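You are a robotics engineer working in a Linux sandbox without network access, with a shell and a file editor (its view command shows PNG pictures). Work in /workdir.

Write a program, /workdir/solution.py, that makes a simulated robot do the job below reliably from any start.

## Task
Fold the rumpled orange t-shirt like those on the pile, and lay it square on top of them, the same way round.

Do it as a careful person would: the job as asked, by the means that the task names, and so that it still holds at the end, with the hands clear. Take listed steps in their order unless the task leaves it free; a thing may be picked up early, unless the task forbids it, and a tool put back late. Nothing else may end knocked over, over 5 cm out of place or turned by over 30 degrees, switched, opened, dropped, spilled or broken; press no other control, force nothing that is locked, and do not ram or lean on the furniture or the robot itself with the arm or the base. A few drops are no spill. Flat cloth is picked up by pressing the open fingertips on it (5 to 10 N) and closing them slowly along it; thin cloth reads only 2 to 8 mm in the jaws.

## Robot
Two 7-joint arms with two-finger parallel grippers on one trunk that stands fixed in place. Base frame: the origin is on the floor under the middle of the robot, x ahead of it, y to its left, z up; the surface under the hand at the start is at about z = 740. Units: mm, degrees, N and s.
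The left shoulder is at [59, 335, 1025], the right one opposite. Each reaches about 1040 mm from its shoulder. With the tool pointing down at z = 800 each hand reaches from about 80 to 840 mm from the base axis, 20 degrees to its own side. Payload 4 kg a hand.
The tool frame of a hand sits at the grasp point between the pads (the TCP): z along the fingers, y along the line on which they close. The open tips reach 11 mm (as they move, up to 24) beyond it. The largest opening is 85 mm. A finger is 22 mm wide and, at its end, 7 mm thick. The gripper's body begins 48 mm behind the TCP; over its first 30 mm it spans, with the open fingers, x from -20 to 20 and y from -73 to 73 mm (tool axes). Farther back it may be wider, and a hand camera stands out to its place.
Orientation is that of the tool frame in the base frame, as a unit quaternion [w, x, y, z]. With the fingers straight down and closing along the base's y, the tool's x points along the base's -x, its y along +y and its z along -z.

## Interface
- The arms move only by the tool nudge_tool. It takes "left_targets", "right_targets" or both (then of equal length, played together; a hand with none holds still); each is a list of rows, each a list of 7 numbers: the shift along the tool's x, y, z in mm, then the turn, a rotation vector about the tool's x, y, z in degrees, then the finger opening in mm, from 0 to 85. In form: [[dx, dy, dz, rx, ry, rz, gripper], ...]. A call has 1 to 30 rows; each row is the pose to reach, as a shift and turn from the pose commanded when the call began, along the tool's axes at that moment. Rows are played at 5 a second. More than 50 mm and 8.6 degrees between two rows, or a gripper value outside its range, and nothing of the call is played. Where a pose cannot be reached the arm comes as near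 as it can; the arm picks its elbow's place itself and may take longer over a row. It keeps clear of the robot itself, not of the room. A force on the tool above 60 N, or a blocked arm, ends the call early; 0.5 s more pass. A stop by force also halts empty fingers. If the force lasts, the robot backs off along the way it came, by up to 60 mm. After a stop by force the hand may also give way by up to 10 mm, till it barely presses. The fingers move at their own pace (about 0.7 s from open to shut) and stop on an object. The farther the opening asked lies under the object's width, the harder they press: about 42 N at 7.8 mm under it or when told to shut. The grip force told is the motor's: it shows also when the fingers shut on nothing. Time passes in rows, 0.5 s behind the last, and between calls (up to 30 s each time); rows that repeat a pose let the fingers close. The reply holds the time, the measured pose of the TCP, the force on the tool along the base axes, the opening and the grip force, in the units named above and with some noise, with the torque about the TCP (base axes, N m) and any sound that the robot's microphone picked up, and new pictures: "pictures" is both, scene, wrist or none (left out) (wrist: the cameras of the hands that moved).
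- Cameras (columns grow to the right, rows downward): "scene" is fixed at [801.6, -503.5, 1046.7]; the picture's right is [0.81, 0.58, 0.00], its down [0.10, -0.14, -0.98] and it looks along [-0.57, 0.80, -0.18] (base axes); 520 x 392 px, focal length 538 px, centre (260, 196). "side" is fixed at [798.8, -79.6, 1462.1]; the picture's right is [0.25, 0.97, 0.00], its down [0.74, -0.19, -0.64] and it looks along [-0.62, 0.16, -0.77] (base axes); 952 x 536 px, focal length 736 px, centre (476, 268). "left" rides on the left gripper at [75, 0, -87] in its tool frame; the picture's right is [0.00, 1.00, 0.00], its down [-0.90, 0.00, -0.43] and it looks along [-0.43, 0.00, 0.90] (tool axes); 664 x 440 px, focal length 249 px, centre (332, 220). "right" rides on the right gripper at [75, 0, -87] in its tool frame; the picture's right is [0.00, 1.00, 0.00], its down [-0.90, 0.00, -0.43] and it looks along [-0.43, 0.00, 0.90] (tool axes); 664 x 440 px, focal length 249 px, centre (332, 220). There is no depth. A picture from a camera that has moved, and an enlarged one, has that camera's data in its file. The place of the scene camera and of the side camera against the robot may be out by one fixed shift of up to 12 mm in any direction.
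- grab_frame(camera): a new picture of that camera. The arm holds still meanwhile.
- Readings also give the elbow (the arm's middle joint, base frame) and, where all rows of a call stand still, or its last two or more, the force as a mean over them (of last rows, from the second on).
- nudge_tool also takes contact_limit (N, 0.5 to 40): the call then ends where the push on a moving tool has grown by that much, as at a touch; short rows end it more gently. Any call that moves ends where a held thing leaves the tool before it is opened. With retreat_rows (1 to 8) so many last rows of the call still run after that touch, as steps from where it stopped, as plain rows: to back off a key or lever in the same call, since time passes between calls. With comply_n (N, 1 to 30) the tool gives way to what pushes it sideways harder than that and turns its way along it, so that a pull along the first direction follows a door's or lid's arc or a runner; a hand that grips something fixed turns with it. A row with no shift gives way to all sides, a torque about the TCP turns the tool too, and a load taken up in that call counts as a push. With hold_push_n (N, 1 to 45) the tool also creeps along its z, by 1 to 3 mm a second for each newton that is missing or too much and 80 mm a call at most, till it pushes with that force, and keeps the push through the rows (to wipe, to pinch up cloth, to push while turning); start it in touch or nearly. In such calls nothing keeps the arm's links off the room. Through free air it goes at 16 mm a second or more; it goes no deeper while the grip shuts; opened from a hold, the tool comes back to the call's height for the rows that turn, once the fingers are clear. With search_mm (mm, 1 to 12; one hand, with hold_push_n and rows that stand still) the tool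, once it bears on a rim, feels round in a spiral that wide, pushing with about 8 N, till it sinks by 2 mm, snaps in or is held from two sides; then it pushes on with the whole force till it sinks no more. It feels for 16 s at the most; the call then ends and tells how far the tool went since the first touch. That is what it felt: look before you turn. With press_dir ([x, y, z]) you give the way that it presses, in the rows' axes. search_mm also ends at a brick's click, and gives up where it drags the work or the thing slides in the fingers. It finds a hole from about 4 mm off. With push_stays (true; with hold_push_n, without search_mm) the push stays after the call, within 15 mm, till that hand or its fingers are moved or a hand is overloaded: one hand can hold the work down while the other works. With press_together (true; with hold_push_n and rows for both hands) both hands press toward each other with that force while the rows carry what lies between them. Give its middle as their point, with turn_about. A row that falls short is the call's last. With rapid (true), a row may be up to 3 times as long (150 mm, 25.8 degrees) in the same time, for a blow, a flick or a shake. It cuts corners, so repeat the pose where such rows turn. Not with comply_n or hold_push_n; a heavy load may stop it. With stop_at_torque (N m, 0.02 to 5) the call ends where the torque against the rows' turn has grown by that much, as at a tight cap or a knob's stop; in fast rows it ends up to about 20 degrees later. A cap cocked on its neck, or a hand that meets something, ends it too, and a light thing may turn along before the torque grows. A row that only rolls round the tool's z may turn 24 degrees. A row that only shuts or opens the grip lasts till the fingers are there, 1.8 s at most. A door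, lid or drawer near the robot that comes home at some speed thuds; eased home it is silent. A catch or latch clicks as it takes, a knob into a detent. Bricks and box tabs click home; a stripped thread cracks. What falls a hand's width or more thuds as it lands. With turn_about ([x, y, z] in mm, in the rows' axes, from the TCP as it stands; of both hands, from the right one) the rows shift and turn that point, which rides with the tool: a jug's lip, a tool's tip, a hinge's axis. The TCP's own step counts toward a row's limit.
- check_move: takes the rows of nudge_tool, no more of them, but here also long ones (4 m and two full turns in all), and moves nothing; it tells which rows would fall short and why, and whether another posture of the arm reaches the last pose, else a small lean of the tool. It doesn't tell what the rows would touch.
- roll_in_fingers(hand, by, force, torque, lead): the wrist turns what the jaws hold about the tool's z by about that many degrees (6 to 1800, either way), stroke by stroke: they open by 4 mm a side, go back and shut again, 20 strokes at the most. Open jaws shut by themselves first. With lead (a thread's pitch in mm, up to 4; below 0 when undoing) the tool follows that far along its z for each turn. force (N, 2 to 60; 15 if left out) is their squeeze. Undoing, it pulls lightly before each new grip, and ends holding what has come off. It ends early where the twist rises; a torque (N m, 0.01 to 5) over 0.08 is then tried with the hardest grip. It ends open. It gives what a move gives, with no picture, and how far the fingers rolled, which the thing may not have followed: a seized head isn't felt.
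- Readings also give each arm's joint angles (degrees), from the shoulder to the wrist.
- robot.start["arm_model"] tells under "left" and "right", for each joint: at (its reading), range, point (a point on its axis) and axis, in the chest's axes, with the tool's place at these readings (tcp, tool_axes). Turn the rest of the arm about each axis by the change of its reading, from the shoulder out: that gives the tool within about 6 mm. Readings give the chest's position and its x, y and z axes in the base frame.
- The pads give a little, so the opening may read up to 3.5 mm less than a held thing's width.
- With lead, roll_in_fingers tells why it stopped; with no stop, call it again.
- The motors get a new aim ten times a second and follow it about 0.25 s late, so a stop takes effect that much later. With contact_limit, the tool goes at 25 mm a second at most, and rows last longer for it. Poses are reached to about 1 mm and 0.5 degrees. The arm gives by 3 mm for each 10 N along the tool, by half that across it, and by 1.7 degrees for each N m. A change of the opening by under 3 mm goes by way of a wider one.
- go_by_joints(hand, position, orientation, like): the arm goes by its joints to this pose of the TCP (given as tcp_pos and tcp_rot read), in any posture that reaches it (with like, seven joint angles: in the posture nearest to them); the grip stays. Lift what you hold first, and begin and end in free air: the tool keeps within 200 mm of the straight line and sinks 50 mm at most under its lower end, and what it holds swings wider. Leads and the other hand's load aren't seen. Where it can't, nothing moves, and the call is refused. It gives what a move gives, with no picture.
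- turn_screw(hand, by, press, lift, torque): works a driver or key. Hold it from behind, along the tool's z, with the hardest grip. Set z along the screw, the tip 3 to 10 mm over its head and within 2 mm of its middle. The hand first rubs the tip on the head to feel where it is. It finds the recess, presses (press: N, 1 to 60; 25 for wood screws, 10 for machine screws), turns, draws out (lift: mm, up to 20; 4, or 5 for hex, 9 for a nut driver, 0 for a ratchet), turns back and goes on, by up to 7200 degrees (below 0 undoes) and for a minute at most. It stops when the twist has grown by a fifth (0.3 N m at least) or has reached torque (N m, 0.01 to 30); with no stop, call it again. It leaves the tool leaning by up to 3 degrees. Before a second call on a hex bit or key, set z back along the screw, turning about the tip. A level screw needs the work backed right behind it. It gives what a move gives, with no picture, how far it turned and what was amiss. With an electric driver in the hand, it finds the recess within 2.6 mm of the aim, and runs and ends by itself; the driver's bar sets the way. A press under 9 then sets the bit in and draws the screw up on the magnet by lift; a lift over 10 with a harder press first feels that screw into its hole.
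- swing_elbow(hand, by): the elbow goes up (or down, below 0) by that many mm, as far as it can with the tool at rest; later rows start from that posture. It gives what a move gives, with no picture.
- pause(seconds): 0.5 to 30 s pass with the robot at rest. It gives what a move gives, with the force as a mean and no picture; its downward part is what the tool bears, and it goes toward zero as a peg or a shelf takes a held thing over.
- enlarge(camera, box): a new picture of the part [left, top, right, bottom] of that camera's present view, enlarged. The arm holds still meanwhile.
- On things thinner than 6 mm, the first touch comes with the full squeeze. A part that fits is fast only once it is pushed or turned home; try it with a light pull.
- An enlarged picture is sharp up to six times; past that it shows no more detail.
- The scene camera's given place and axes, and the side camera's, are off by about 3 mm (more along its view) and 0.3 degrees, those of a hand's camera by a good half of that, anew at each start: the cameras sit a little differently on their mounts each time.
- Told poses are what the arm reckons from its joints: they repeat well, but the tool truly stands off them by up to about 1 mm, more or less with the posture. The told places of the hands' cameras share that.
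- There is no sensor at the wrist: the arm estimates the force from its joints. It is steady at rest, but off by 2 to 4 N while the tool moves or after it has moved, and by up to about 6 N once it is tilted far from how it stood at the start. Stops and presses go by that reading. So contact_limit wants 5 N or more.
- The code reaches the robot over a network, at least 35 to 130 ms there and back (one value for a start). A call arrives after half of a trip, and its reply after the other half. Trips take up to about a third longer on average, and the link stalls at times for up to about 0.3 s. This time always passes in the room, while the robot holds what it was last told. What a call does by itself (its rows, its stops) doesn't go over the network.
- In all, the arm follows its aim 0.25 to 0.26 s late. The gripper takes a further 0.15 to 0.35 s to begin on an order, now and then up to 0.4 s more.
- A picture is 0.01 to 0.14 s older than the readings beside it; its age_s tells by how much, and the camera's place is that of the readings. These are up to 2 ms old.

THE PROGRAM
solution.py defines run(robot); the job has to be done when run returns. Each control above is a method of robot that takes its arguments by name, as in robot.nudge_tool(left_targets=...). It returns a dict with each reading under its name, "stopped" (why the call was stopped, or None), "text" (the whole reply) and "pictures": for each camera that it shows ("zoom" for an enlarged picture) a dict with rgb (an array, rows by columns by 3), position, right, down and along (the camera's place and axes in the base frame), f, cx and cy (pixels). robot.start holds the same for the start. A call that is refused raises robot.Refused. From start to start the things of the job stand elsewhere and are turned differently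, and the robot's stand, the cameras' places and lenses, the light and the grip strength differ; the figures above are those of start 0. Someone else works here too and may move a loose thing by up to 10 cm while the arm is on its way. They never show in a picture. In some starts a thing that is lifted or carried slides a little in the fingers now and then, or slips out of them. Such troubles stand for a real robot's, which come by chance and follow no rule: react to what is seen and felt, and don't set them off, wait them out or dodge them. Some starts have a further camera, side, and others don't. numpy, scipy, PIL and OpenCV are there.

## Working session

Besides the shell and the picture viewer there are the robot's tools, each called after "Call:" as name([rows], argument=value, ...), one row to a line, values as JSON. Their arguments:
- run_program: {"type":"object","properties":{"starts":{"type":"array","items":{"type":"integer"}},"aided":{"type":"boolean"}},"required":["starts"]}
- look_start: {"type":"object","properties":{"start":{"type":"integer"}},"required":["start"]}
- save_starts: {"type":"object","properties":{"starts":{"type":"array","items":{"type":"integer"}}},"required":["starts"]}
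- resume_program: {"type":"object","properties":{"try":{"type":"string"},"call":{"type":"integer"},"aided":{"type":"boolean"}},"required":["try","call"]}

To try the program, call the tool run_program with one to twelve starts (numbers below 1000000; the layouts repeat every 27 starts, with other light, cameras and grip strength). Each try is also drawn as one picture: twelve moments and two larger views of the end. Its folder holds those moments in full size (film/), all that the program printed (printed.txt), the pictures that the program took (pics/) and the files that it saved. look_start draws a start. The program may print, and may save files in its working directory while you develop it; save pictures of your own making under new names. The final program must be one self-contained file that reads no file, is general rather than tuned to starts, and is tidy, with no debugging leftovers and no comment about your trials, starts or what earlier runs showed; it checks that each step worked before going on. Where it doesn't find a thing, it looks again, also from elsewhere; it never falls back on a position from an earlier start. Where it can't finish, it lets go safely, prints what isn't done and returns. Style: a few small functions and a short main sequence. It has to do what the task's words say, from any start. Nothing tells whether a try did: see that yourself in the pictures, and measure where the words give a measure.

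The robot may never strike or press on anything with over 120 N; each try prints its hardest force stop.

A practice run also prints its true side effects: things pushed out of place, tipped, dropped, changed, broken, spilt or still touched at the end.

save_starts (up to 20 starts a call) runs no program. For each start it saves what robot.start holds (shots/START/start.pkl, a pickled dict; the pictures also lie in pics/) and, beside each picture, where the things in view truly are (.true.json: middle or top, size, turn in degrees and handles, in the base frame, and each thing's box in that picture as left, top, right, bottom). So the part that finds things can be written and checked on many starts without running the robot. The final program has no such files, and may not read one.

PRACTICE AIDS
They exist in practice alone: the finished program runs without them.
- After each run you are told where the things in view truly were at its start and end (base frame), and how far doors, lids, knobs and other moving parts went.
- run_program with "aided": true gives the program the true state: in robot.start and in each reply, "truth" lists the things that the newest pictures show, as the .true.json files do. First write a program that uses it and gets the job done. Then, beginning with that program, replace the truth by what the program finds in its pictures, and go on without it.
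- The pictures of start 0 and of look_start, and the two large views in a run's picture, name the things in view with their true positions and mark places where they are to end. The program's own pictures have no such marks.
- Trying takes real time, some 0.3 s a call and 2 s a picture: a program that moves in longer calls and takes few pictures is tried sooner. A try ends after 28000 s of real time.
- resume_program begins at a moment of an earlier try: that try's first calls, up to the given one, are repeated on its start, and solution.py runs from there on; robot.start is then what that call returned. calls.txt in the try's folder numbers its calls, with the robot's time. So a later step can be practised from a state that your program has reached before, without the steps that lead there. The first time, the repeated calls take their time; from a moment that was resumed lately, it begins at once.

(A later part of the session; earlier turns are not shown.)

```bash
cd /workdir && cat solution.py | head -450
```

```text
"""Spread out a rumpled t-shirt, fold it like those on the pile and lay it on top of them.

Lengths are in mm and angles in degrees. A hand's place is that of its shut fingertips; its
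tilt is a vector in the table's plane that tells which way the fingers lean, and how far.
"""
from dataclasses import dataclass
from itertools import product

import cv2
import numpy as np
from scipy import ndimage
from scipy.spatial.transform import Rotation

HANDS = ("left", "right")
SIDE = {"left": 1, "right": -1}
TABLE = 740.0
TIP = 24.0                              # from the TCP to the shut fingertips
SHOULDER = {hand: np.array([59.0, 335.0 * SIDE[hand], 1025.0]) for hand in HANDS}
UPPER_ARM, FOREARM, HAND = 420.0, 314.0, 334.0
EASY_POSTURE = [0, 15, -25, 55, 10, 100, -30]
FIELDS = {"xy": slice(0, 2), "z": 2, "yaw": 3, "tilt": slice(4, 6), "grip": 6}

BODY_WIDTH, BODY_LENGTH = 334.0, 472.0  # of the flat shirt, without its sleeves
SWING = np.linspace(0, 1, 9)[1:]        # the stages of a swing over a crease
ATTEMPTS, LAYS = 4, 24

CELL = 2.0                              # size of a cell in the top view of the table
GRID = np.stack(np.mgrid[100:1000:CELL, -900:1000:CELL], -1)


class Setback(Exception):
    """A step did not work."""


class Missed(Setback):
    """A step did not work, but left the shirt fit for another go at it."""


def unit(v):
    return np.asarray(v, float) / max(np.linalg.norm(v), 1e-9)


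def distance(a, b):
    return np.linalg.norm(np.subtract(a, b), axis=-1)


def direction(angle):
    return np.array([np.cos(np.radians(angle)), np.sin(np.radians(angle))])


def heading(v):
    return np.degrees(np.arctan2(v[1], v[0]))


def wrapped(angle):
    return (angle + 180) % 360 - 180


@dataclass
class Frame:
    """Axes on the table: the first at `angle` from the base's x, the second to the left of it."""
    origin: np.ndarray
    angle: float

    @property
    def axes(self):
        return np.array([direction(self.angle), direction(self.angle + 90)])

    def at(self, ahead, left=0.0):
        return self.origin + np.array([ahead, left]) @ self.axes

    def local(self, points):
        return (points - self.origin) @ self.axes.T

    def turned(self, angle):
        return Frame(self.origin, self.angle + angle)


# ---------------------------------------------------------------- moving the arms

def waypoint(pose):
    return {field: pose[part] for field, part in FIELDS.items()}


def nearer_hand(place):
    return "left" if place[1] > 0 else "right"


def leaning(tilt):
    return Rotation.from_rotvec([tilt[1], -tilt[0], 0], degrees=True)


def orientation(pose):
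    """At yaw 0 the fingers close along y and the hand's camera is on the far side."""
    return leaning(pose[4:6]) * Rotation.from_euler("xz", [180, pose[3]], degrees=True)


def strain(tip, tilt):
    """1 if the arm is too short for a tip (from its shoulder) at this tilt, -1 if cramped, else 0."""
    lean = np.radians(np.linalg.norm(tilt))
    fingers = np.append(unit(tilt) * np.sin(lean), -np.cos(lean))
    wrist = tip - HAND * fingers
    span, out = np.linalg.norm(wrist), unit(wrist[:2])
    if not 275 < span < 708 + 16 * np.sin(lean):
        return 1 if span > 275 else -1
    forearm = np.arcsin(wrist[2] / span) - np.arccos((span ** 2 + FOREARM ** 2 - UPPER_ARM ** 2) / (2 * span * FOREARM))
    bend = np.degrees(forearm - np.arctan2(fingers[:2] @ out, -fingers[2])) + 90
    sideways = np.degrees(abs(fingers[:2] @ [-out[1], out[0]]))
    return 1 if np.hypot(bend, sideways / 2) > 105 else -1 if bend + sideways < 18 else 0


def within_reach(hand, pose, along=None):
    """The pose, leant (along a given line, if that helps) as little as the arm needs to reach it."""
    tip, tilt = pose[:3] - SHOULDER[hand], pose[4:6].copy()
    tip *= min(1, 1052 / np.linalg.norm(tip))
    pointing = unit(tip[:2]) * np.degrees(np.arccos(-unit(tip)[2]))
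    easier = unit(pointing - tilt)
    if along is not None and abs(easier @ along) > 0.7 and np.linalg.norm(tip[:2]) < 860:
        easier = along * np.sign(easier @ along)
    for _ in range(int(2 * distance(pointing, tilt))):
        if not (way := strain(tip, tilt)):
            break
        tilt += 0.5 * way * easier
    return np.array([*(SHOULDER[hand] + tip), pose[3], *tilt, pose[6]])


def in_steps(starts, ends, step, turn):
    """Poses for each hand from its start to its end, at most `step` and `turn` apart."""
    count = int(max(distance(starts[h][:3], ends[h][:3]) for h in ends) / step) + 1
    while True:
        poses = {h: [within_reach(h, p) for p in np.linspace(starts[h], ends[h], count + 1)[1:]] for h in ends}
        widest = max(np.degrees((orientation(a).inv() * orientation(b)).magnitude())
                     for h in ends for a, b in zip([starts[h]] + poses[h], poses[h]))
        if widest <= turn or count > 60:
            return poses
        count = int(count * widest / turn) + 1


class Arms:
    """Both arms. A pose is the array x, y, z, yaw, tilt (two numbers), grip."""

    def __init__(self, robot):
        self.robot = robot
        self.reading = robot.start
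        self.grip = {h: min(85.0, robot.start[h + "_gripper_width"]) for h in HANDS}
        self.yaw = {h: 0.0 for h in HANDS}

    def call(self, tool, **arguments):
        try:
            self.reading = getattr(self.robot, tool)(**arguments)
        except self.robot.Refused as refusal:
            raise Setback(f"a move was refused: {refusal}")
        if self.reading["stopped"] and "contact_limit" not in arguments:
            raise Setback(f"a move was stopped: {self.reading['stopped']}")

    def tool(self, hand):
        turn = Rotation.from_quat(np.roll(self.reading[hand + "_tcp_rot"], -1))
        return np.array(self.reading[hand + "_tcp_pos"], float), turn

    def pose(self, hand):
        tcp, turn = self.tool(hand)
        fingers = turn.apply([0, 0, 1])
        tilt = unit(fingers[:2]) * np.degrees(np.arccos(min(1.0, -fingers[2])))
        yaw = heading((leaning(tilt).inv() * turn).apply([1, 0, 0]))
        yaw = self.yaw[hand] + wrapped(yaw - self.yaw[hand])
        return np.array([*(tcp + TIP * fingers), yaw, *tilt, self.grip[hand]])

    def place(self, hand):
        return self.pose(hand)[:2]

    def holding(self, least=1.2):
        return [h for h in HANDS if self.grip[h] == 0 and self.reading[h + "_gripper_width"] > least]

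    def rows(self, hand, poses):
        tcp, turn = self.tool(hand)
        return [[*turn.inv().apply(p[:3] - orientation(p).apply([0, 0, TIP]) - tcp).tolist(),
                 *(turn.inv() * orientation(p)).as_rotvec(degrees=True).tolist(), float(p[6])] for p in poses]

    def move(self, ways, step=44, **options):
        """Move the hands together through waypoints, each a dict of the FIELDS that change."""
        now = {h: self.pose(h) for h in ways}
        path = {h: [] for h in ways}
        for index in range(max(map(len, ways.values()))):
            goal = {h: now[h].copy() for h in ways}
            for hand, way in ways.items():
                for field, value in way[min(index, len(way) - 1)].items():
                    goal[hand][FIELDS[field]] = value
                goal[hand] = within_reach(hand, goal[hand])
            for hand, poses in in_steps(now, goal, step, 22 if options.get("rapid") else 8).items():
                path[hand] += poses
            now = goal
        for first in range(0, max(map(len, path.values())), 30):
            part = {h: path[h][first:first + 30] for h in ways}
            for hand in ways:
                self.yaw[hand], self.grip[hand] = part[hand][-1][[3, 6]]
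            self.call("nudge_tool", **{h + "_targets": self.rows(h, part[h]) for h in ways}, **options)
            if self.reading["stopped"]:
                return
            if "hold_push_n" not in options and any(distance(part[h][-1][:3], self.pose(h)[:3]) > 20 for h in ways):
                raise Setback("an arm fell short of its aim")

    def rise_to(self, goals):
        """Take empty hands up clear of everything, and then to their waypoints."""
        self.move({h: [dict(z=max(TABLE + 220, self.pose(h)[2])), goals[h]] for h in goals}, step=80, rapid=True)

    def unwind(self, hand, pose):
        """Go to a pose in free air by the joints, into an easy posture."""
        pose = within_reach(hand, pose)
        turn, self.yaw[hand] = orientation(pose), pose[3]
        self.call("go_by_joints", hand=hand, position=(pose[:3] - turn.apply([0, 0, TIP])).tolist(),
                  orientation=np.roll(turn.as_quat(), 1).tolist(), like=EASY_POSTURE)

    def is_wound_up(self, hand):
        return np.abs(np.subtract(self.reading[hand + "_joint angles"], EASY_POSTURE))[:5].max() > 60

    def picture(self, hand):
        return self.robot.grab_frame(camera=hand)["pictures"][hand]


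# ---------------------------------------------------------------- seeing

def colours_at(picture, places, z):
    """What a hand camera shows of a grid of places at height z; NaN where they are hidden."""
    rays = np.dstack([places, np.full(places.shape[:2], z)]) - picture["position"]
    depth = np.maximum(rays @ picture["along"], 1.0)
    right, down = rays @ picture["right"] / depth, rays @ picture["down"] / depth
    column, row = (np.float32(picture[c] + picture["f"] * v - 0.5) for c, v in (("cx", right), ("cy", down)))
    smooth = cv2.GaussianBlur(np.float32(picture["rgb"]) + 1, (0, 0), 0.7)
    colours = cv2.remap(smooth, column, row, cv2.INTER_LINEAR, borderValue=[np.nan] * 3)
    behind_fingers = (down > 0.09) & (abs(right) > 0.3) & (abs(right) < 0.36 + 1.6 * down)
    colours[behind_fingers | (down > 0.52)] = np.nan
    return colours


def redness(view):
    return (view[..., 0] - view[..., 1]) / view.sum(-1)


def top_view(picture, z):
    """The GRID at height z, in colours relative to the table's."""
    view = colours_at(picture, GRID, z)
    below = view[(abs(GRID - [600, picture["position"][1]]) < [250, 600]).all(-1) & np.isfinite(view[..., 0])]
    return view / np.median(below[redness(below) <= np.percentile(redness(below), 60)], 0)


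def disc(radius):
    return cv2.getStructuringElement(cv2.MORPH_ELLIPSE, (2 * int(radius / CELL) + 1,) * 2)


def morph(mask, operation, radius):
    return cv2.morphologyEx(np.uint8(mask), operation, disc(radius)) > 0


def cloth_and_print(pictures, z):
    """Masks of the orange cloth that all pictures agree on, and of the white print on it."""
    views = np.array([top_view(picture, z) for picture in pictures])
    seen = np.array([ndimage.binary_fill_holes(morph(redness(view) > 0.14, cv2.MORPH_CLOSE, 8)) for view in views])
    agreed = seen.any(0) & (seen | np.isnan(views[..., 0])).all(0)
    cloth = morph(ndimage.binary_fill_holes(agreed), cv2.MORPH_OPEN, 6)
    return cloth, (views[..., 2] > 0.9).any(0) & morph(cloth, cv2.MORPH_ERODE, 8)


def area(mask):
    return mask.sum() * CELL ** 2


def convex_hull(mask):
    corners = cv2.convexHull(cv2.findNonZero(np.uint8(mask)))
    return cv2.fillConvexPoly(np.zeros(mask.shape, np.uint8), corners, 1) > 0


def outline(mask):
    contour = max(cv2.findContours(np.uint8(mask), cv2.RETR_EXTERNAL, cv2.CHAIN_APPROX_NONE)[0], key=len)
    return GRID[contour[:, 0, 1], contour[:, 0, 0]]


@dataclass
class Packet(Frame):
    """A folded shirt. The origin is its middle and the first axis points to its collar."""
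    size: np.ndarray
    collar_end: float                   # its width near the collar
    fullness: float                     # the share of its bounding box that it fills
    jut: float                          # how far anything sticks out of its rectangle
    emblem: np.ndarray                  # where its print is, if that shows

    def covers(self, points, margin):
        return (abs(self.local(points)) < self.size / 2 + margin).all(-1)

    def is_like(self, pile, slack):
        """Whether it is square, face up and of the pile's size. A fresh fold is puffier and measures a bit more."""
        square = self.fullness > 0.82 and self.jut < 12 + slack
        return square and self.emblem is not None and abs(self.size - (13, 9) - pile.size).max() < 18 + slack


def extents(mask, frame, stations):
    """How far the mask reaches along the frame's first axis, at stations on its second."""
    ahead, left = frame.local(GRID[mask]).T
    return np.array([ahead[abs(left - station) < 3].max(initial=-50) for station in stations])


def find_emblem(printed, frame):
    """The middle of the part of the print that is nearest to the collar; None if no print shows."""
    if area(printed) < 500:
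        return None
    ahead = frame.local(GRID[printed])[:, 0]
    return GRID[printed][ahead > np.percentile(ahead, 97) - 60].mean(0)


def fit_packet(mask, printed):
    """The rectangle that fits the mask. The chest print lies at the end away from the collar."""
    middle, box, angle = cv2.minAreaRect(np.float32(outline(mask)))
    collar = middle - GRID[mask & printed].mean(0) if (mask & printed).any() else [1, 0]
    frame = Frame(np.array(middle), wrapped(angle + 90 * np.round((heading(collar) - angle) / 90)))
    mask = mask | (convex_hull(mask) & (frame.local(GRID)[..., 0] < -70))   # white letters may reach the fold
    stations = np.linspace(-0.35, 0.35, 25) * min(box)
    for _ in range(2):
        sides = np.array([extents(mask, frame.turned(turn), stations) for turn in (0, 180, 90, -90)])
        frame = frame.turned(-np.degrees(np.polyfit(stations, sides.mean(0), 1)[0]))
    top, bottom, left, right = np.percentile(sides, 75, axis=1)
    frame.origin, size = frame.at((top - bottom) / 2, (left - right) / 2), np.array([top + bottom, left + right])
    fullness, jut = area(mask) / np.prod(np.add(box, CELL)), (abs(frame.local(outline(mask))) - size / 2).max()
    collar_end = sides[2, 0] + sides[3, -1]
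    return Packet(frame.origin, frame.angle, size, collar_end, fullness, jut, find_emblem(mask & printed, frame))


def find_packets(cloth, printed):
    """A rectangle fitted to each lump of cloth; lumps that barely touch are told apart."""
    cores, count = ndimage.label(ndimage.distance_transform_edt(cloth) * CELL > 50)
    gap, nearest = ndimage.distance_transform_edt(cores == 0, return_indices=True)
    lumps = cores[tuple(nearest)] * (cloth & (gap * CELL < 80))
    return [fit_packet(lumps == k, printed) for k in range(1, count + 1)]


def near_edge(views, cloth):
    """The x of the table's near edge: the last long step in brightness before the cloth."""
    grey = np.log(np.hstack([view.sum(-1)[:, abs(GRID[0, :, 1]) < 300] for view in views]))
    steps = abs(np.ma.median(np.ma.masked_invalid(grey[6:] - grey[:-6]), axis=1)).filled(0)
    xs, first_cloth = GRID[3:-3, 0, 0], GRID[cloth][:, 0].min()
    found = xs[(steps > 0.08) & (xs < first_cloth - 15)]
    return found.max() if len(found) else first_cloth - 15


def free_lane(views, edge, cloth, pile):
    """Right and left bound of the widest stretch of table with nothing but the shirt on it."""
    contrast = np.fmax.reduce([abs(view - np.roll(view, 4, axis)).max(-1) for view in views for axis in (0, 1)])
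    taken = ((contrast > 0.25) & ~morph(cloth, cv2.MORPH_DILATE, 60)) | pile.covers(GRID, 5)
    xs, ys = GRID[:, 0, 0], GRID[0, :, 1]
    free = (taken[(xs > edge + 25) & (xs < edge + 550)].sum(0) < 4) & (abs(ys) < 650)
    lanes, _ = ndimage.label(free)
    return ys[lanes == 1 + np.argmax(np.bincount(lanes)[1:])][[0, -1]]


def find_corners(shirt):
    """Places just inside the corners of the outline."""
    kernel = np.float32(disc(44)) / disc(44).sum()
    rim = outline(shirt)
    cells = tuple(np.int32((rim - GRID[0, 0]) / CELL).T)
    sharpness = ndimage.gaussian_filter1d(0.5 - cv2.filter2D(np.float32(shirt), -1, kernel)[cells], 3, mode="wrap")
    peaks = (sharpness == ndimage.maximum_filter1d(sharpness, 31, mode="wrap")) & (sharpness > 0.03)
    return np.array([inside(shirt, corner, 18) for corner in rim[peaks]])


def inside(shirt, corner, depth):
    points = GRID[shirt]
    return corner + depth * unit(points[distance(points, corner) < 40].mean(0) - corner)


def find_hem(shirt):
    """The end of the outline most like a hem: how well it fits, and its frame, facing the collar."""
    points, depth = GRID[::2, ::2][shirt[::2, ::2]], 170

    def fit(angle):
        frame = Frame(np.zeros(2), angle)
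        ahead, left = frame.local(points).T
        start = np.percentile(ahead, 1) - 3
        left = left[ahead < start + depth]
        common = (abs(left - left.mean()) < BODY_WIDTH / 2).sum()
        both = len(left) + BODY_WIDTH * depth / (2 * CELL) ** 2 - common
        return common / both, Frame(frame.at(start, left.mean()), angle)
    return max(map(fit, range(-180, 180, 2)), key=lambda found: found[0])


def farthest(points, toward):
    if not len(points):
        raise Setback("a part of the shirt is not where it should be")
    return points[np.argmax(points @ toward)]


def flat_frame(shirt, hem):
    """Frame from the neck toward the hem if the body lies flat and whole, else None."""
    rim = hem.local(outline(shirt))
    neck = [farthest(rim[abs(rim[:, 1] - 60 * side) < 60], [1, 0]) for side in (1, -1)]
    origin = hem.at(*np.mean(neck, 0))
    frame = Frame(origin, heading(hem.at(85) - origin))
    ahead, left = np.moveaxis(frame.local(GRID), -1, 0)
    shoulders = np.interp(abs(left), [0, 35, 55, 145, 262], [26, 20, 0, 47, 88])
    body = (ahead > shoulders + 14) & (ahead < BODY_LENGTH - 30) & (abs(left) < 145)
    bounds = (ahead > shoulders - 25) & (ahead < BODY_LENGTH + 20) & (abs(left) < np.where(ahead < 240, 290, 185))
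    missing, stray = area(body & ~shirt), area(shirt & ~bounds)
    whole = missing < 600 and stray < 600 and abs(distance(*neck) - 110) < 35
    return frame if whole and abs(distance(origin, hem.origin) - BODY_LENGTH) < 22 else None


# ---------------------------------------------------------------- the workplace

class Bench:
    """What is known of the table: the pile, the free place to work on, and the shirt as last seen."""

    def __init__(self, arms):
        self.arms = arms
        self.middle = np.array([540.0, 50.0])
        self.pile = self.pile_top = self.shirt = self.printed = None
        self.carried_to_pile = False
        self.misses = 0

    def viewpoint(self, hand, y):
        return np.array([self.middle[0] - 70, y + 160 * SIDE[hand], TABLE + 490, 0, 14, 0, 85])

    def aside(self, hand):
        """The waypoint at which an idle hand is out of the other's way."""
        y = SIDE[hand] * max(380, 540 + SIDE[hand] * self.middle[1])
        return dict(xy=(450, y), z=TABLE + 440, yaw=0, tilt=(0, 0))

    def reach(self, hand, **goal):
        self.arms.rise_to({h: goal if h == hand else self.aside(h) for h in HANDS})

    def feel(self, hand, place, yaw, start):
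        """Lower the open fingertips gently till they bear, and ease them off again; returns the height felt.

        The force is noisy, so a touch counts only if the fingers get no farther after it.
        """
        self.reach(hand, xy=place, z=start + 90, yaw=yaw, tilt=(0, 0), grip=60)
        self.arms.move({hand: [dict(z=start)]})
        levels = []
        while len(levels) < 2 or levels[-2] - levels[-1] > 5:
            self.arms.move({hand: [dict(z=TABLE)]}, step=4.5, contact_limit=5)
            levels.append(self.arms.pose(hand)[2] + 5)
        self.arms.move({hand: [dict(z=levels[-2] + 40)]}, contact_limit=30)
        return levels[-2]

    def pictures(self, y):
        """Raise both hands over the line y and take a picture with each."""
        poses = {h: self.viewpoint(h, y) for h in HANDS}
        self.arms.rise_to({h: waypoint(poses[h]) for h in HANDS})
        for hand in filter(self.arms.is_wound_up, HANDS):
            self.arms.unwind(hand, poses[hand])
        return [self.arms.picture(hand) for hand in HANDS]

    def survey(self):
        """Find the pile and choose where to spread the shirt."""
```

```bash
cd /workdir && sed -n 451,900p solution.py
```

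```text
        for hand in HANDS:
            self.arms.unwind(hand, self.viewpoint(hand, 50 + 60 * SIDE[hand]))
        for y in (120, 300, -200):
            pictures = self.pictures(y)
            cloth, printed = cloth_and_print(pictures, TABLE + 25)
            folded = [p for p in find_packets(cloth, printed) if p.fullness > 0.85 and p.size.min() > 150]
            if folded:
                break
        else:
            raise Setback("no pile of folded shirts was found")
        place = max(folded, key=lambda packet: packet.fullness).origin
        self.pile_top = self.feel(nearer_hand(place), place, 0, TABLE + 130)
        self.pile = self.look_down_on(place, self.pile_top - 5)
        pictures = self.pictures(0)
        views = [top_view(picture, TABLE) for picture in pictures]
        cloth = morph(cloth_and_print(pictures, TABLE)[0], cv2.MORPH_OPEN, 20)
        edge = near_edge(views, cloth)
        right, left = free_lane(views, edge, cloth, self.pile)
        spare = max(0.0, (left - right) / 2 - 330)
        self.middle = np.array([max(edge + 20, 280) + BODY_LENGTH / 2,
                                np.clip(0, (left + right) / 2 - spare, (left + right) / 2 + spare)])

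    def look(self, height=6):
        """Find the loose shirt and its print, and follow the pile if that has been moved."""
        for y in (self.middle[1], self.pile.origin[1] - 100, self.middle[1] - 150):
            pictures = self.pictures(y)
            for packet in find_packets(*cloth_and_print(pictures, TABLE + 25)):
                same_size = distance(packet.size, self.pile.size) < 20
                if same_size and packet.fullness > 0.85 and distance(packet.origin, self.pile.origin) < 130:
                    self.pile.origin, self.pile.angle = packet.origin, packet.angle
            cloth, printed = cloth_and_print(pictures, TABLE + height)
            lumps, _ = ndimage.label(morph(cloth & ~self.pile.covers(GRID, 15), cv2.MORPH_OPEN, 6))
            self.shirt = lumps == 1 + np.argmax(np.bincount(lumps.ravel(), minlength=2)[1:])
            self.printed = printed & self.shirt
            if area(self.shirt) > 20000:
                return
        raise Setback("the shirt was not found")

    def look_down_on(self, place, z):
        """Measure the folded shirt near a place from straight above, with its rim at height z."""
        hand = nearer_hand(place)
        self.reach(hand, xy=place - (80, 0), z=TABLE + 400, yaw=0, tilt=(10, 0), grip=85)
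        picture = self.arms.picture(hand)
        found = [p for p in find_packets(*cloth_and_print([picture], z)) if distance(p.origin, place) < 130]
        if not found:
            raise Setback("a folded shirt is no longer where it was")
        return found[0]


# ---------------------------------------------------------------- handling cloth

def pinch(bench, places, yaws, bite=36, follow=(0, 0)):
    """Press the open fingertips on the cloth and shut them; a hand without a place stands aside.

    After each miss the fingers take a wider bite.
    """
    arms, opening = bench.arms, bite + 10 * min(bench.misses, 3)
    above, touching = {h: bench.aside(h) for h in HANDS}, {}
    for hand, place in places.items():
        floor = bench.pile_top + 10 if bench.pile.covers(place, 30) else TABLE
        tilt = within_reach(hand, np.array([*place, floor, 0, 0, 0, 0]), along=direction(yaws[hand]))[4:6]
        above[hand], touching[hand] = (dict(xy=place - np.radians(tilt) * up, z=floor + up + np.linalg.norm(tilt) / 6,
                                            yaw=yaws[hand], tilt=tilt, grip=opening) for up in (100, 8))
    arms.move({h: [above[h]] for h in HANDS}, step=70, rapid=True)
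    arms.move({h: [touching[h]] for h in places})
    arms.move({h: [{}] * 3 + [dict(xy=arms.place(h) + np.multiply(follow, (opening - g) / 2), grip=g) for g in (18, 0)]
               for h in places}, hold_push_n=7)
    bench.misses = bench.misses + 1 if len(arms.holding()) < len(places) else 0
    if bench.misses:
        raise Missed("the fingers shut on nothing")


def let_go(arms, away=(0, 0)):
    """Open the shut hands and draw them off, up and by `away`. Returns the places where they let go."""
    places = {h: arms.place(h) for h in HANDS if arms.grip[h] == 0}
    if places:
        arms.move({h: [dict(grip=32)] for h in places})
        arms.move({h: [dict(xy=places[h] + away, z=arms.pose(h)[2] + up) for up in (35, 78)] for h in places})
    return list(places.values())


def abreast(frame, width, stations):
    """Waypoints for the hands side by side, through (ahead, height) stations of a frame."""
    return {h: [dict(xy=frame.at(ahead, SIDE[h] * width / 2), z=TABLE + up, yaw=frame.angle, tilt=(0, 0))
                for ahead, up in stations] for h in HANDS}


def stretch(arms, most):
    """Draw the hands apart till the cloth between them is taut; returns how far apart they are."""
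    left, right = (arms.place(h) for h in HANDS)
    arms.move({h: [dict(xy=(left + right + SIDE[h] * most * unit(left - right)) / 2)] for h in HANDS},
              step=10, contact_limit=5)
    if len(arms.holding()) < 2:
        raise Setback("the shirt slipped from a hand")
    return distance(*(arms.place(h) for h in HANDS))


def lift_and_lay(bench, left, right, angle, travel):
    """Hang the shirt from two places, stretch it and trail it onto the table.

    The hands turn till they are abreast at `angle`, and lay it going ahead (travel 1) or back (-1).
    Returns the places where they let go.
    """
    arms = bench.arms
    start, width = wrapped(heading(left - right) - 90), distance(left, right)
    pinch(bench, dict(left=left, right=right), dict(left=start, right=start))
    ways = {h: [] for h in HANDS}
    for share, up in ((0, 80), (0.3, 200), (0.55, 300), (0.8, 400), (1, 490)):
        frame = Frame((left + right) / 2 * (1 - share) + bench.middle * share, start + (angle - start) * share)
        for hand, way in abreast(frame, min(width - 25, 450), [(0, up)]).items():
            ways[hand] += way
    arms.move(ways)
    width = stretch(arms, 560) - 6
    stations = [(-285, 470), (-220, 390), (100, 70), (210, 60 if angle else 25)]
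    arms.move(abreast(frame, min(width, 500), [(travel * ahead, up) for ahead, up in stations]))
    return let_go(arms)


def trail(bench, hand, side):
    """Hang the shirt from one hand and trail it aslant over the table, toward the left (1) or right (-1)."""
    line = Frame(bench.middle, 90 - 47 * SIDE[nearer_hand(bench.middle)])
    bench.arms.move({hand: [dict(z=max(TABLE + 200, bench.arms.pose(hand)[2]))] + [
        dict(xy=line.at(side * ahead), z=TABLE + up, yaw=0, tilt=(0, 0))
        for ahead, up in ((0, 610), (-260, 615), (-255, 570), (170, 125), (265, 30))]})
    return let_go(bench.arms)


def put_down(bench):
    """After a setback: lay whatever is still held on the free table, let go and lift the hands.

    Returns the places where they let go.
    """
    arms, places = bench.arms, []
    for carry in (True, True, False):
        hands = [h for h in arms.holding() if carry and arms.pose(h)[2] > TABLE + 35]
        try:
            if len(hands) == 2:
                width = distance(*(arms.place(h) for h in HANDS)) - 10
                arms.move(abreast(Frame(bench.middle, 0), width, [(0, 300), (-100, 30)]))
            elif hands:
                idle, = set(HANDS) - set(hands)
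                arms.move({idle: [dict(grip=32, z=max(arms.pose(idle)[2], TABLE + 200)), bench.aside(idle)]})
                places = trail(bench, hands[0], SIDE[hands[0]])
            places += let_go(arms)
            arms.rise_to({h: {} for h in HANDS})
            break
        except Setback as setback:
            print("While putting the shirt down:", setback)
    return places


# ---------------------------------------------------------------- the steps of the job

def hang_by_a_tip(bench, held):
    """Hang the shirt from the corner that sticks out farthest, and lay it out long."""
    hand, middle, corners = nearer_hand(bench.middle), GRID[bench.shirt].mean(0), find_corners(bench.shirt)
    sticking_out = np.min([distance(corners, place) for place in held or [middle]], axis=0)
    place = corners[np.argmax(sticking_out * (distance(corners, SHOULDER[hand][:2]) < 880))]
    place += 15 * min(bench.misses, 3) * unit(middle - place)       # a wider bite needs more cloth under it
    pinch(bench, {hand: place}, {hand: heading(place - middle) % 180 - 90})
    return trail(bench, hand, np.sign(place[1] - middle[1]))


def lay_by_corners(bench, held):
    """Lay the shirt by the corner that hung lowest and the held one that is farthest from it.

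    From a sleeve, the hem's other side hangs lowest; from these two, the other sleeve.
    """
    corners = find_corners(bench.shirt)
    down = unit(GRID[bench.shirt].mean(0) - held[0]) if len(held) == 1 else [1, 0]
    lowest = farthest(corners, down)
    partner = max(held, key=lambda place: distance(place, lowest))
    right, left = sorted([lowest, corners[np.argmin(distance(corners, partner))]], key=lambda place: place[1])
    if distance(left, right) < 200:
        return hang_by_a_tip(bench, held)
    return lift_and_lay(bench, left, right, angle=0, travel=-1)


def lay_by_sleeves(bench, hem):
    """Lay an open shirt by its sleeves, so that its hem falls straight."""
    rim = outline(bench.shirt)
    rim = rim[abs(hem.local(rim)[:, 0] - hem.local(rim)[:, 0].max() + 90) < 20]
    sleeves = [inside(bench.shirt, farthest(rim, side * hem.axes[1]), 16) for side in (1, -1)]
    right, left = sorted(sleeves, key=lambda place: place[1])
    return lift_and_lay(bench, left, right, angle=0, travel=-1)


def lay_by_hem(bench, hem, face_up):
    """Lay the shirt face down, collar first, by its hem; a half turn is made in two goes."""
    rim = outline(bench.shirt)
    rim = rim[hem.local(rim)[:, 0] < 100]
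    corners = [inside(bench.shirt, farthest(rim, direction(hem.angle + turn)), 19) for turn in (-135, 135)]
    left, right = corners[::-1] if face_up else corners
    if abs(wrapped(heading(left - right) - 90)) < 108:
        return lift_and_lay(bench, left, right, angle=0, travel=1)
    return lift_and_lay(bench, right, left, angle=-90 * np.sign(bench.middle[1] or 1), travel=1)


def spread_out(bench):
    """Lift and lay the shirt till it lies flat, face down, its collar toward the robot."""
    held, done = [], []
    for _ in range(LAYS):
        bench.look()
        fit, hem = find_hem(bench.shirt)
        is_open = fit > 0.87 and area(bench.shirt) > 0.86 * BODY_WIDTH * BODY_LENGTH
        face_up = area(bench.printed) > 500 if is_open else abs(hem.angle) < 90
        in_place = is_open and not face_up and abs(hem.angle) > 165
        if in_place and fit > 0.965 and (frame := flat_frame(bench.shirt, hem)):
            return frame
        try:
            if in_place and done[-1:] == ["hem"]:
                step, held = "sleeves", lay_by_sleeves(bench, hem)
            elif is_open or (fit > 0.87 and done[-1:] != ["hem"]):
                step, held = "hem", lay_by_hem(bench, hem, face_up)
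            elif "tip" in done[-2:] and done[-1] != "hem":
                step, held = "corners", lay_by_corners(bench, held)
            else:
                step, held = "tip", hang_by_a_tip(bench, held)
            done.append(step)
        except Setback as setback:
            print("While spreading the shirt:", setback)
            was_lifted = any(bench.arms.pose(h)[2] > TABLE + 35 for h in bench.arms.holding())
            held = put_down(bench)
            held, done = (held, ["tip"]) if was_lifted and len(held) == 1 else ([], [])
    raise Setback("the shirt would not lie flat")


def fold_over(arms, shifts, heights, lean):
    """Swing each holding hand through the heights to a place that is its shift away, and let go."""
    starts, toward = {h: arms.pose(h) for h in shifts}, unit(sum(shifts.values()))
    try:
        arms.move({h: [dict(xy=start[:2] + shifts[h] * (1 - np.cos(np.pi * t)) / 2, z=TABLE + up,
                            tilt=start[4:6] - toward * lean * t) for t, up in zip(SWING, heights)]
                   for h, start in starts.items()}, step=30)
    except Setback as slip:
        arms.move({h: [dict(xy=start[:2], z=TABLE + 25, tilt=start[4:6]) if h in arms.holding()
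                       else dict(z=TABLE + 110)] for h, start in starts.items()}, step=30)
        raise Missed(slip)
    let_go(arms, away=28 * toward)


def sweep_inward(arms, hand, frame, side, half):
    """Brush over a folded side from its crease, so that the sleeve and loose cloth lie down inward."""
    arms.move({hand: [dict(xy=frame.at(ahead, side * (half + out)), z=TABLE + up, tilt=(0, 0),
                           yaw=frame.angle + 90 * SIDE[hand])
                      for ahead, length, low in ((125, 85, 18), (310, 62, 21))
                      for out, up in ((30, 90), (30, 28), (-12, low), (-length, low), (-length - 10, 90))]}, step=25)


def fold_flap(bench, frame, side, part):
    """Fold the left (1) or right (-1) side onto the back by its "hem", "flank" or "sleeve", if that sticks out."""
    arms, half, outward = bench.arms, bench.pile.size[1] / 2 - 1, frame.turned(90 * side)
    inward = -direction(outward.angle + side * (-5 if part == "sleeve" else 5))

    def handle():
        rim = frame.local(outline(bench.shirt)) * (1, side)
        if part == "sleeve":
            return farthest(rim[rim[:, 0] < BODY_LENGTH / 2], (-0.25, 1))
        above_hem = farthest(rim, (1, 1))[0] - rim[:, 0]
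        return farthest(rim[(above_hem > 26) & (above_hem < (34 if part == "hem" else 200))], (0, 1))
    ahead, edge = handle()
    if edge > half + 20:
        place = frame.at(ahead, side * (edge - 11))
        hand = nearer_hand(place)
        pinch(bench, {hand: place}, {hand: frame.angle}, follow=inward)
        flap = max(outward.local(arms.place(hand))[0] - half, 20)
        fold_over(arms, {hand: 2 * flap * inward}, 6 + 16 * SWING + 0.85 * flap * np.sin(np.pi * SWING), lean=30)
        if part == "sleeve":
            sweep_inward(arms, hand, frame, side, half)
        bench.look()
    if handle()[1] > half + 20:
        raise Missed("a side did not stay folded")


def fold_in_half(bench, frame):
    """Take the shoulders by their creases and roll them over onto the hem, low, so the sleeves stay in."""
    points, places = frame.local(GRID[bench.shirt]), {}
    neck, hem = points[:, 0].min(), extents(bench.shirt, frame, (-70, 70)).mean()
    edges = {h: extents(bench.shirt, frame.turned(90 * SIDE[h]), -SIDE[h] * (neck + np.arange(48, 440, 10)))
             for h in HANDS}
    if max(map(np.ptp, edges.values())) > 40 or abs(hem - neck - BODY_LENGTH) > 25:
        raise Setback("the sides are not folded straight")
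    if edges["left"][0] + edges["right"][0] < 155:
        raise Setback("the shoulders are folded too narrow for two hands")
    for hand in HANDS:
        lane = SIDE[hand] * (edges[hand][0] - 12)
        places[hand] = frame.at(farthest(points[abs(points[:, 1] - lane) < 4], (-1, 0))[0] + 17, lane)
    pinch(bench, places, {h: frame.angle + 90 * SIDE[h] for h in HANDS}, bite=42)
    middle = (edges["left"] - edges["right"]) / 2
    shifts = {h: np.array([neck + hem - 35 - 2 * frame.local(bench.arms.place(h))[0],
                           middle[-1] - middle[0] + 5 * SIDE[h]]) @ frame.axes for h in HANDS}
    fold_over(bench.arms, shifts, (35, 55, 62, 72, 90, 92, 58, 28), lean=15)
    bench.look(height=15)
    smooth(bench, fit_packet(bench.shirt, bench.printed), TABLE, gap=15)


def by_the_sides(packet, stations):
    """Waypoints at both sides of a packet, from (ahead, half spacing, z, lean, grip).

    The fingers close from above and below. They point inward, and as much ahead as the reach asks.
    A hand that has to lean more stays higher, for the sake of its lower finger.
    """
    ways = {hand: [] for hand in HANDS}
    for hand, side in SIDE.items():
        corner = np.append(packet.at(80, 70 * side), TABLE + 20) - SHOULDER[hand]
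        yaws = packet.angle + side * np.arange(15, 50, 2)
        yaw = next((yaw for yaw in yaws if strain(1.02 * corner, 44 * direction(yaw - 90 * side)) < 1), yaws[-5])
        for ahead, half, z, lean, grip in stations:
            pose = np.array([*packet.at(ahead, half * side), z, yaw, *lean * direction(yaw - 90 * side), grip])
            pose[2] += (0.2 + grip / 150) * distance(within_reach(hand, pose)[4:6], pose[4:6])
            ways[hand].append(waypoint(pose))
    return ways


def lay_on_pile(bench, slack):
    """Slide a finger under each side of the packet by its open end, hang it and trail it onto the pile.

    Returns the packet as it lay on the table.
    """
    arms, top = bench.arms, bench.pile_top
    pile = bench.pile = bench.look_down_on(bench.pile.origin, top - 5)
    packet = bench.look_down_on(GRID[bench.shirt].mean(0), TABLE + 12)
    if not packet.is_like(pile, slack):
        raise Setback("the folded shirt is not like those on the pile")
    hold, half = packet.size[0] / 2 - 44, packet.collar_end / 2 - 7
    arms.move(by_the_sides(packet, [(hold, half + 50, TABLE + 250, 30, 60), (hold, half, TABLE + 110, 44, 60),
                                    (hold, half, TABLE + 40, 44, 60)]))
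    arms.move(by_the_sides(packet, [(hold, half - inward, TABLE + 18, 44, 60) for inward in (0, 0, 42)]), step=8)
    arms.move(by_the_sides(packet, [(hold - 4, half - 32, TABLE + 16, 44, grip) for grip in (30, 0)]))
    if len(arms.holding(least=4)) < 2:
        draw_out(arms, packet, hold, half - 28, TABLE)
        raise Missed("the folded shirt was not caught")
    half -= 28
    arms.move(by_the_sides(packet, [(hold + ahead, half, z, 48, 0) for ahead, z in (
        (-10, TABLE + 70), (-70, TABLE + 180), (-150, top + 240))]), step=30)
    bench.carried_to_pile = True
    arms.move(by_the_sides(pile, [(hold - 215, half, top + up, 48, 0) for up in (240, 215)]), step=30)
    arms.move(by_the_sides(pile, [(hold + ahead, half, top + up, 48, 0)
                                  for ahead, up in ((-170, 160), (-60, 60), (-4, 28))]), step=20)
    draw_out(arms, pile, hold, half, top)
    return packet


def draw_out(arms, packet, hold, half, floor):
    """Let go of a packet's sides and slide the lower fingers out from under it."""
    arms.move({h: [dict(grip=30)] for h in HANDS})
    arms.move(by_the_sides(packet, [(hold - 20, half + 55, floor + 40, 48, 30),
                                    (hold - 40, half + 70, floor + 130, 44, 30)]), step=20)


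def smooth(bench, packet, floor, gap):
    """Feel how high a folded shirt is and pat it down; its collar is first brushed out from a gap above that."""
    hand, (end, edge) = nearer_hand(packet.origin), packet.size / 2

    def pats(*stations):
        return [[(ahead, side * (edge - 55), up) for up in (55, 0, 0, 55)] for side in (1, -1) for ahead in stations]
    level = bench.feel(hand, packet.at(30 - end, edge - 55), packet.angle, floor + 40)
    brush = [(end - back, 0, up) for back, up in ((102, 55), (92, gap), (15, gap), (0, 55))]
    for stroke in pats(30 - end, -35, 10)[1:] + [brush] + pats(end - 70, end - 32):
        bench.arms.move({hand: [dict(xy=packet.at(ahead, left), z=level + up) for ahead, left, up in stroke]})


def check_pile(bench, packet):
    """The outline shows what hangs over the pile, the print whether the shirt has slid back from an edge."""
    pile, stacked = bench.pile, bench.look_down_on(bench.pile.origin, bench.pile_top + 15)
    overhang = abs(pile.local(stacked.origin)) + (stacked.size - pile.size) / 2
    if (not stacked.is_like(pile, slack=2) or overhang.max() > 20 or abs(wrapped(stacked.angle - pile.angle)) > 7
            or distance(pile.local(stacked.emblem), packet.local(packet.emblem)) > 22):
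        raise Setback("the shirt does not lie square on the pile")


def take_off_pile(bench):
    """Put the shirt back on the table, if it was left on the pile."""
    try:
        bench.look()
    except Setback:
        hand = nearer_hand(bench.pile.origin)
        pinch(bench, {hand: bench.pile.at(40)}, {hand: 0})
        trail(bench, hand, SIDE[hand])
    bench.carried_to_pile = False


def fold_and_stack(bench, slack):
    if bench.carried_to_pile:
        take_off_pile(bench)
    frame = spread_out(bench)
    for lower_part, side in product(("hem", "flank"), (-1, 1)):     # the second round tucks in what sprang back
        insist(fold_flap, bench, frame, side, lower_part)
        insist(fold_flap, bench, frame, side, "sleeve")
    insist(fold_in_half, bench, frame)
    packet = insist(lay_on_pile, bench, slack)
    smooth(bench, bench.pile, bench.pile_top, gap=24)
    check_pile(bench, packet)


def insist(step, bench, *arguments):
    """Do a step; where it misses, look again and have another go."""
    for _ in range(3):
        try:
            return step(bench, *arguments)
        except Missed as miss:
            print("Trying again:", miss)
            let_go(bench.arms)
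            bench.look()
    raise Setback("the same step missed three times")


def run(robot):
    bench = Bench(Arms(robot))
    for attempt in range(ATTEMPTS):
        try:
            if bench.shirt is None:
                bench.survey()
            return fold_and_stack(bench, slack=3 * attempt)
        except Setback as setback:
            print("Setback:", setback)
            put_down(bench)
    print("Not done: the shirt does not lie neatly folded on the pile.")
```

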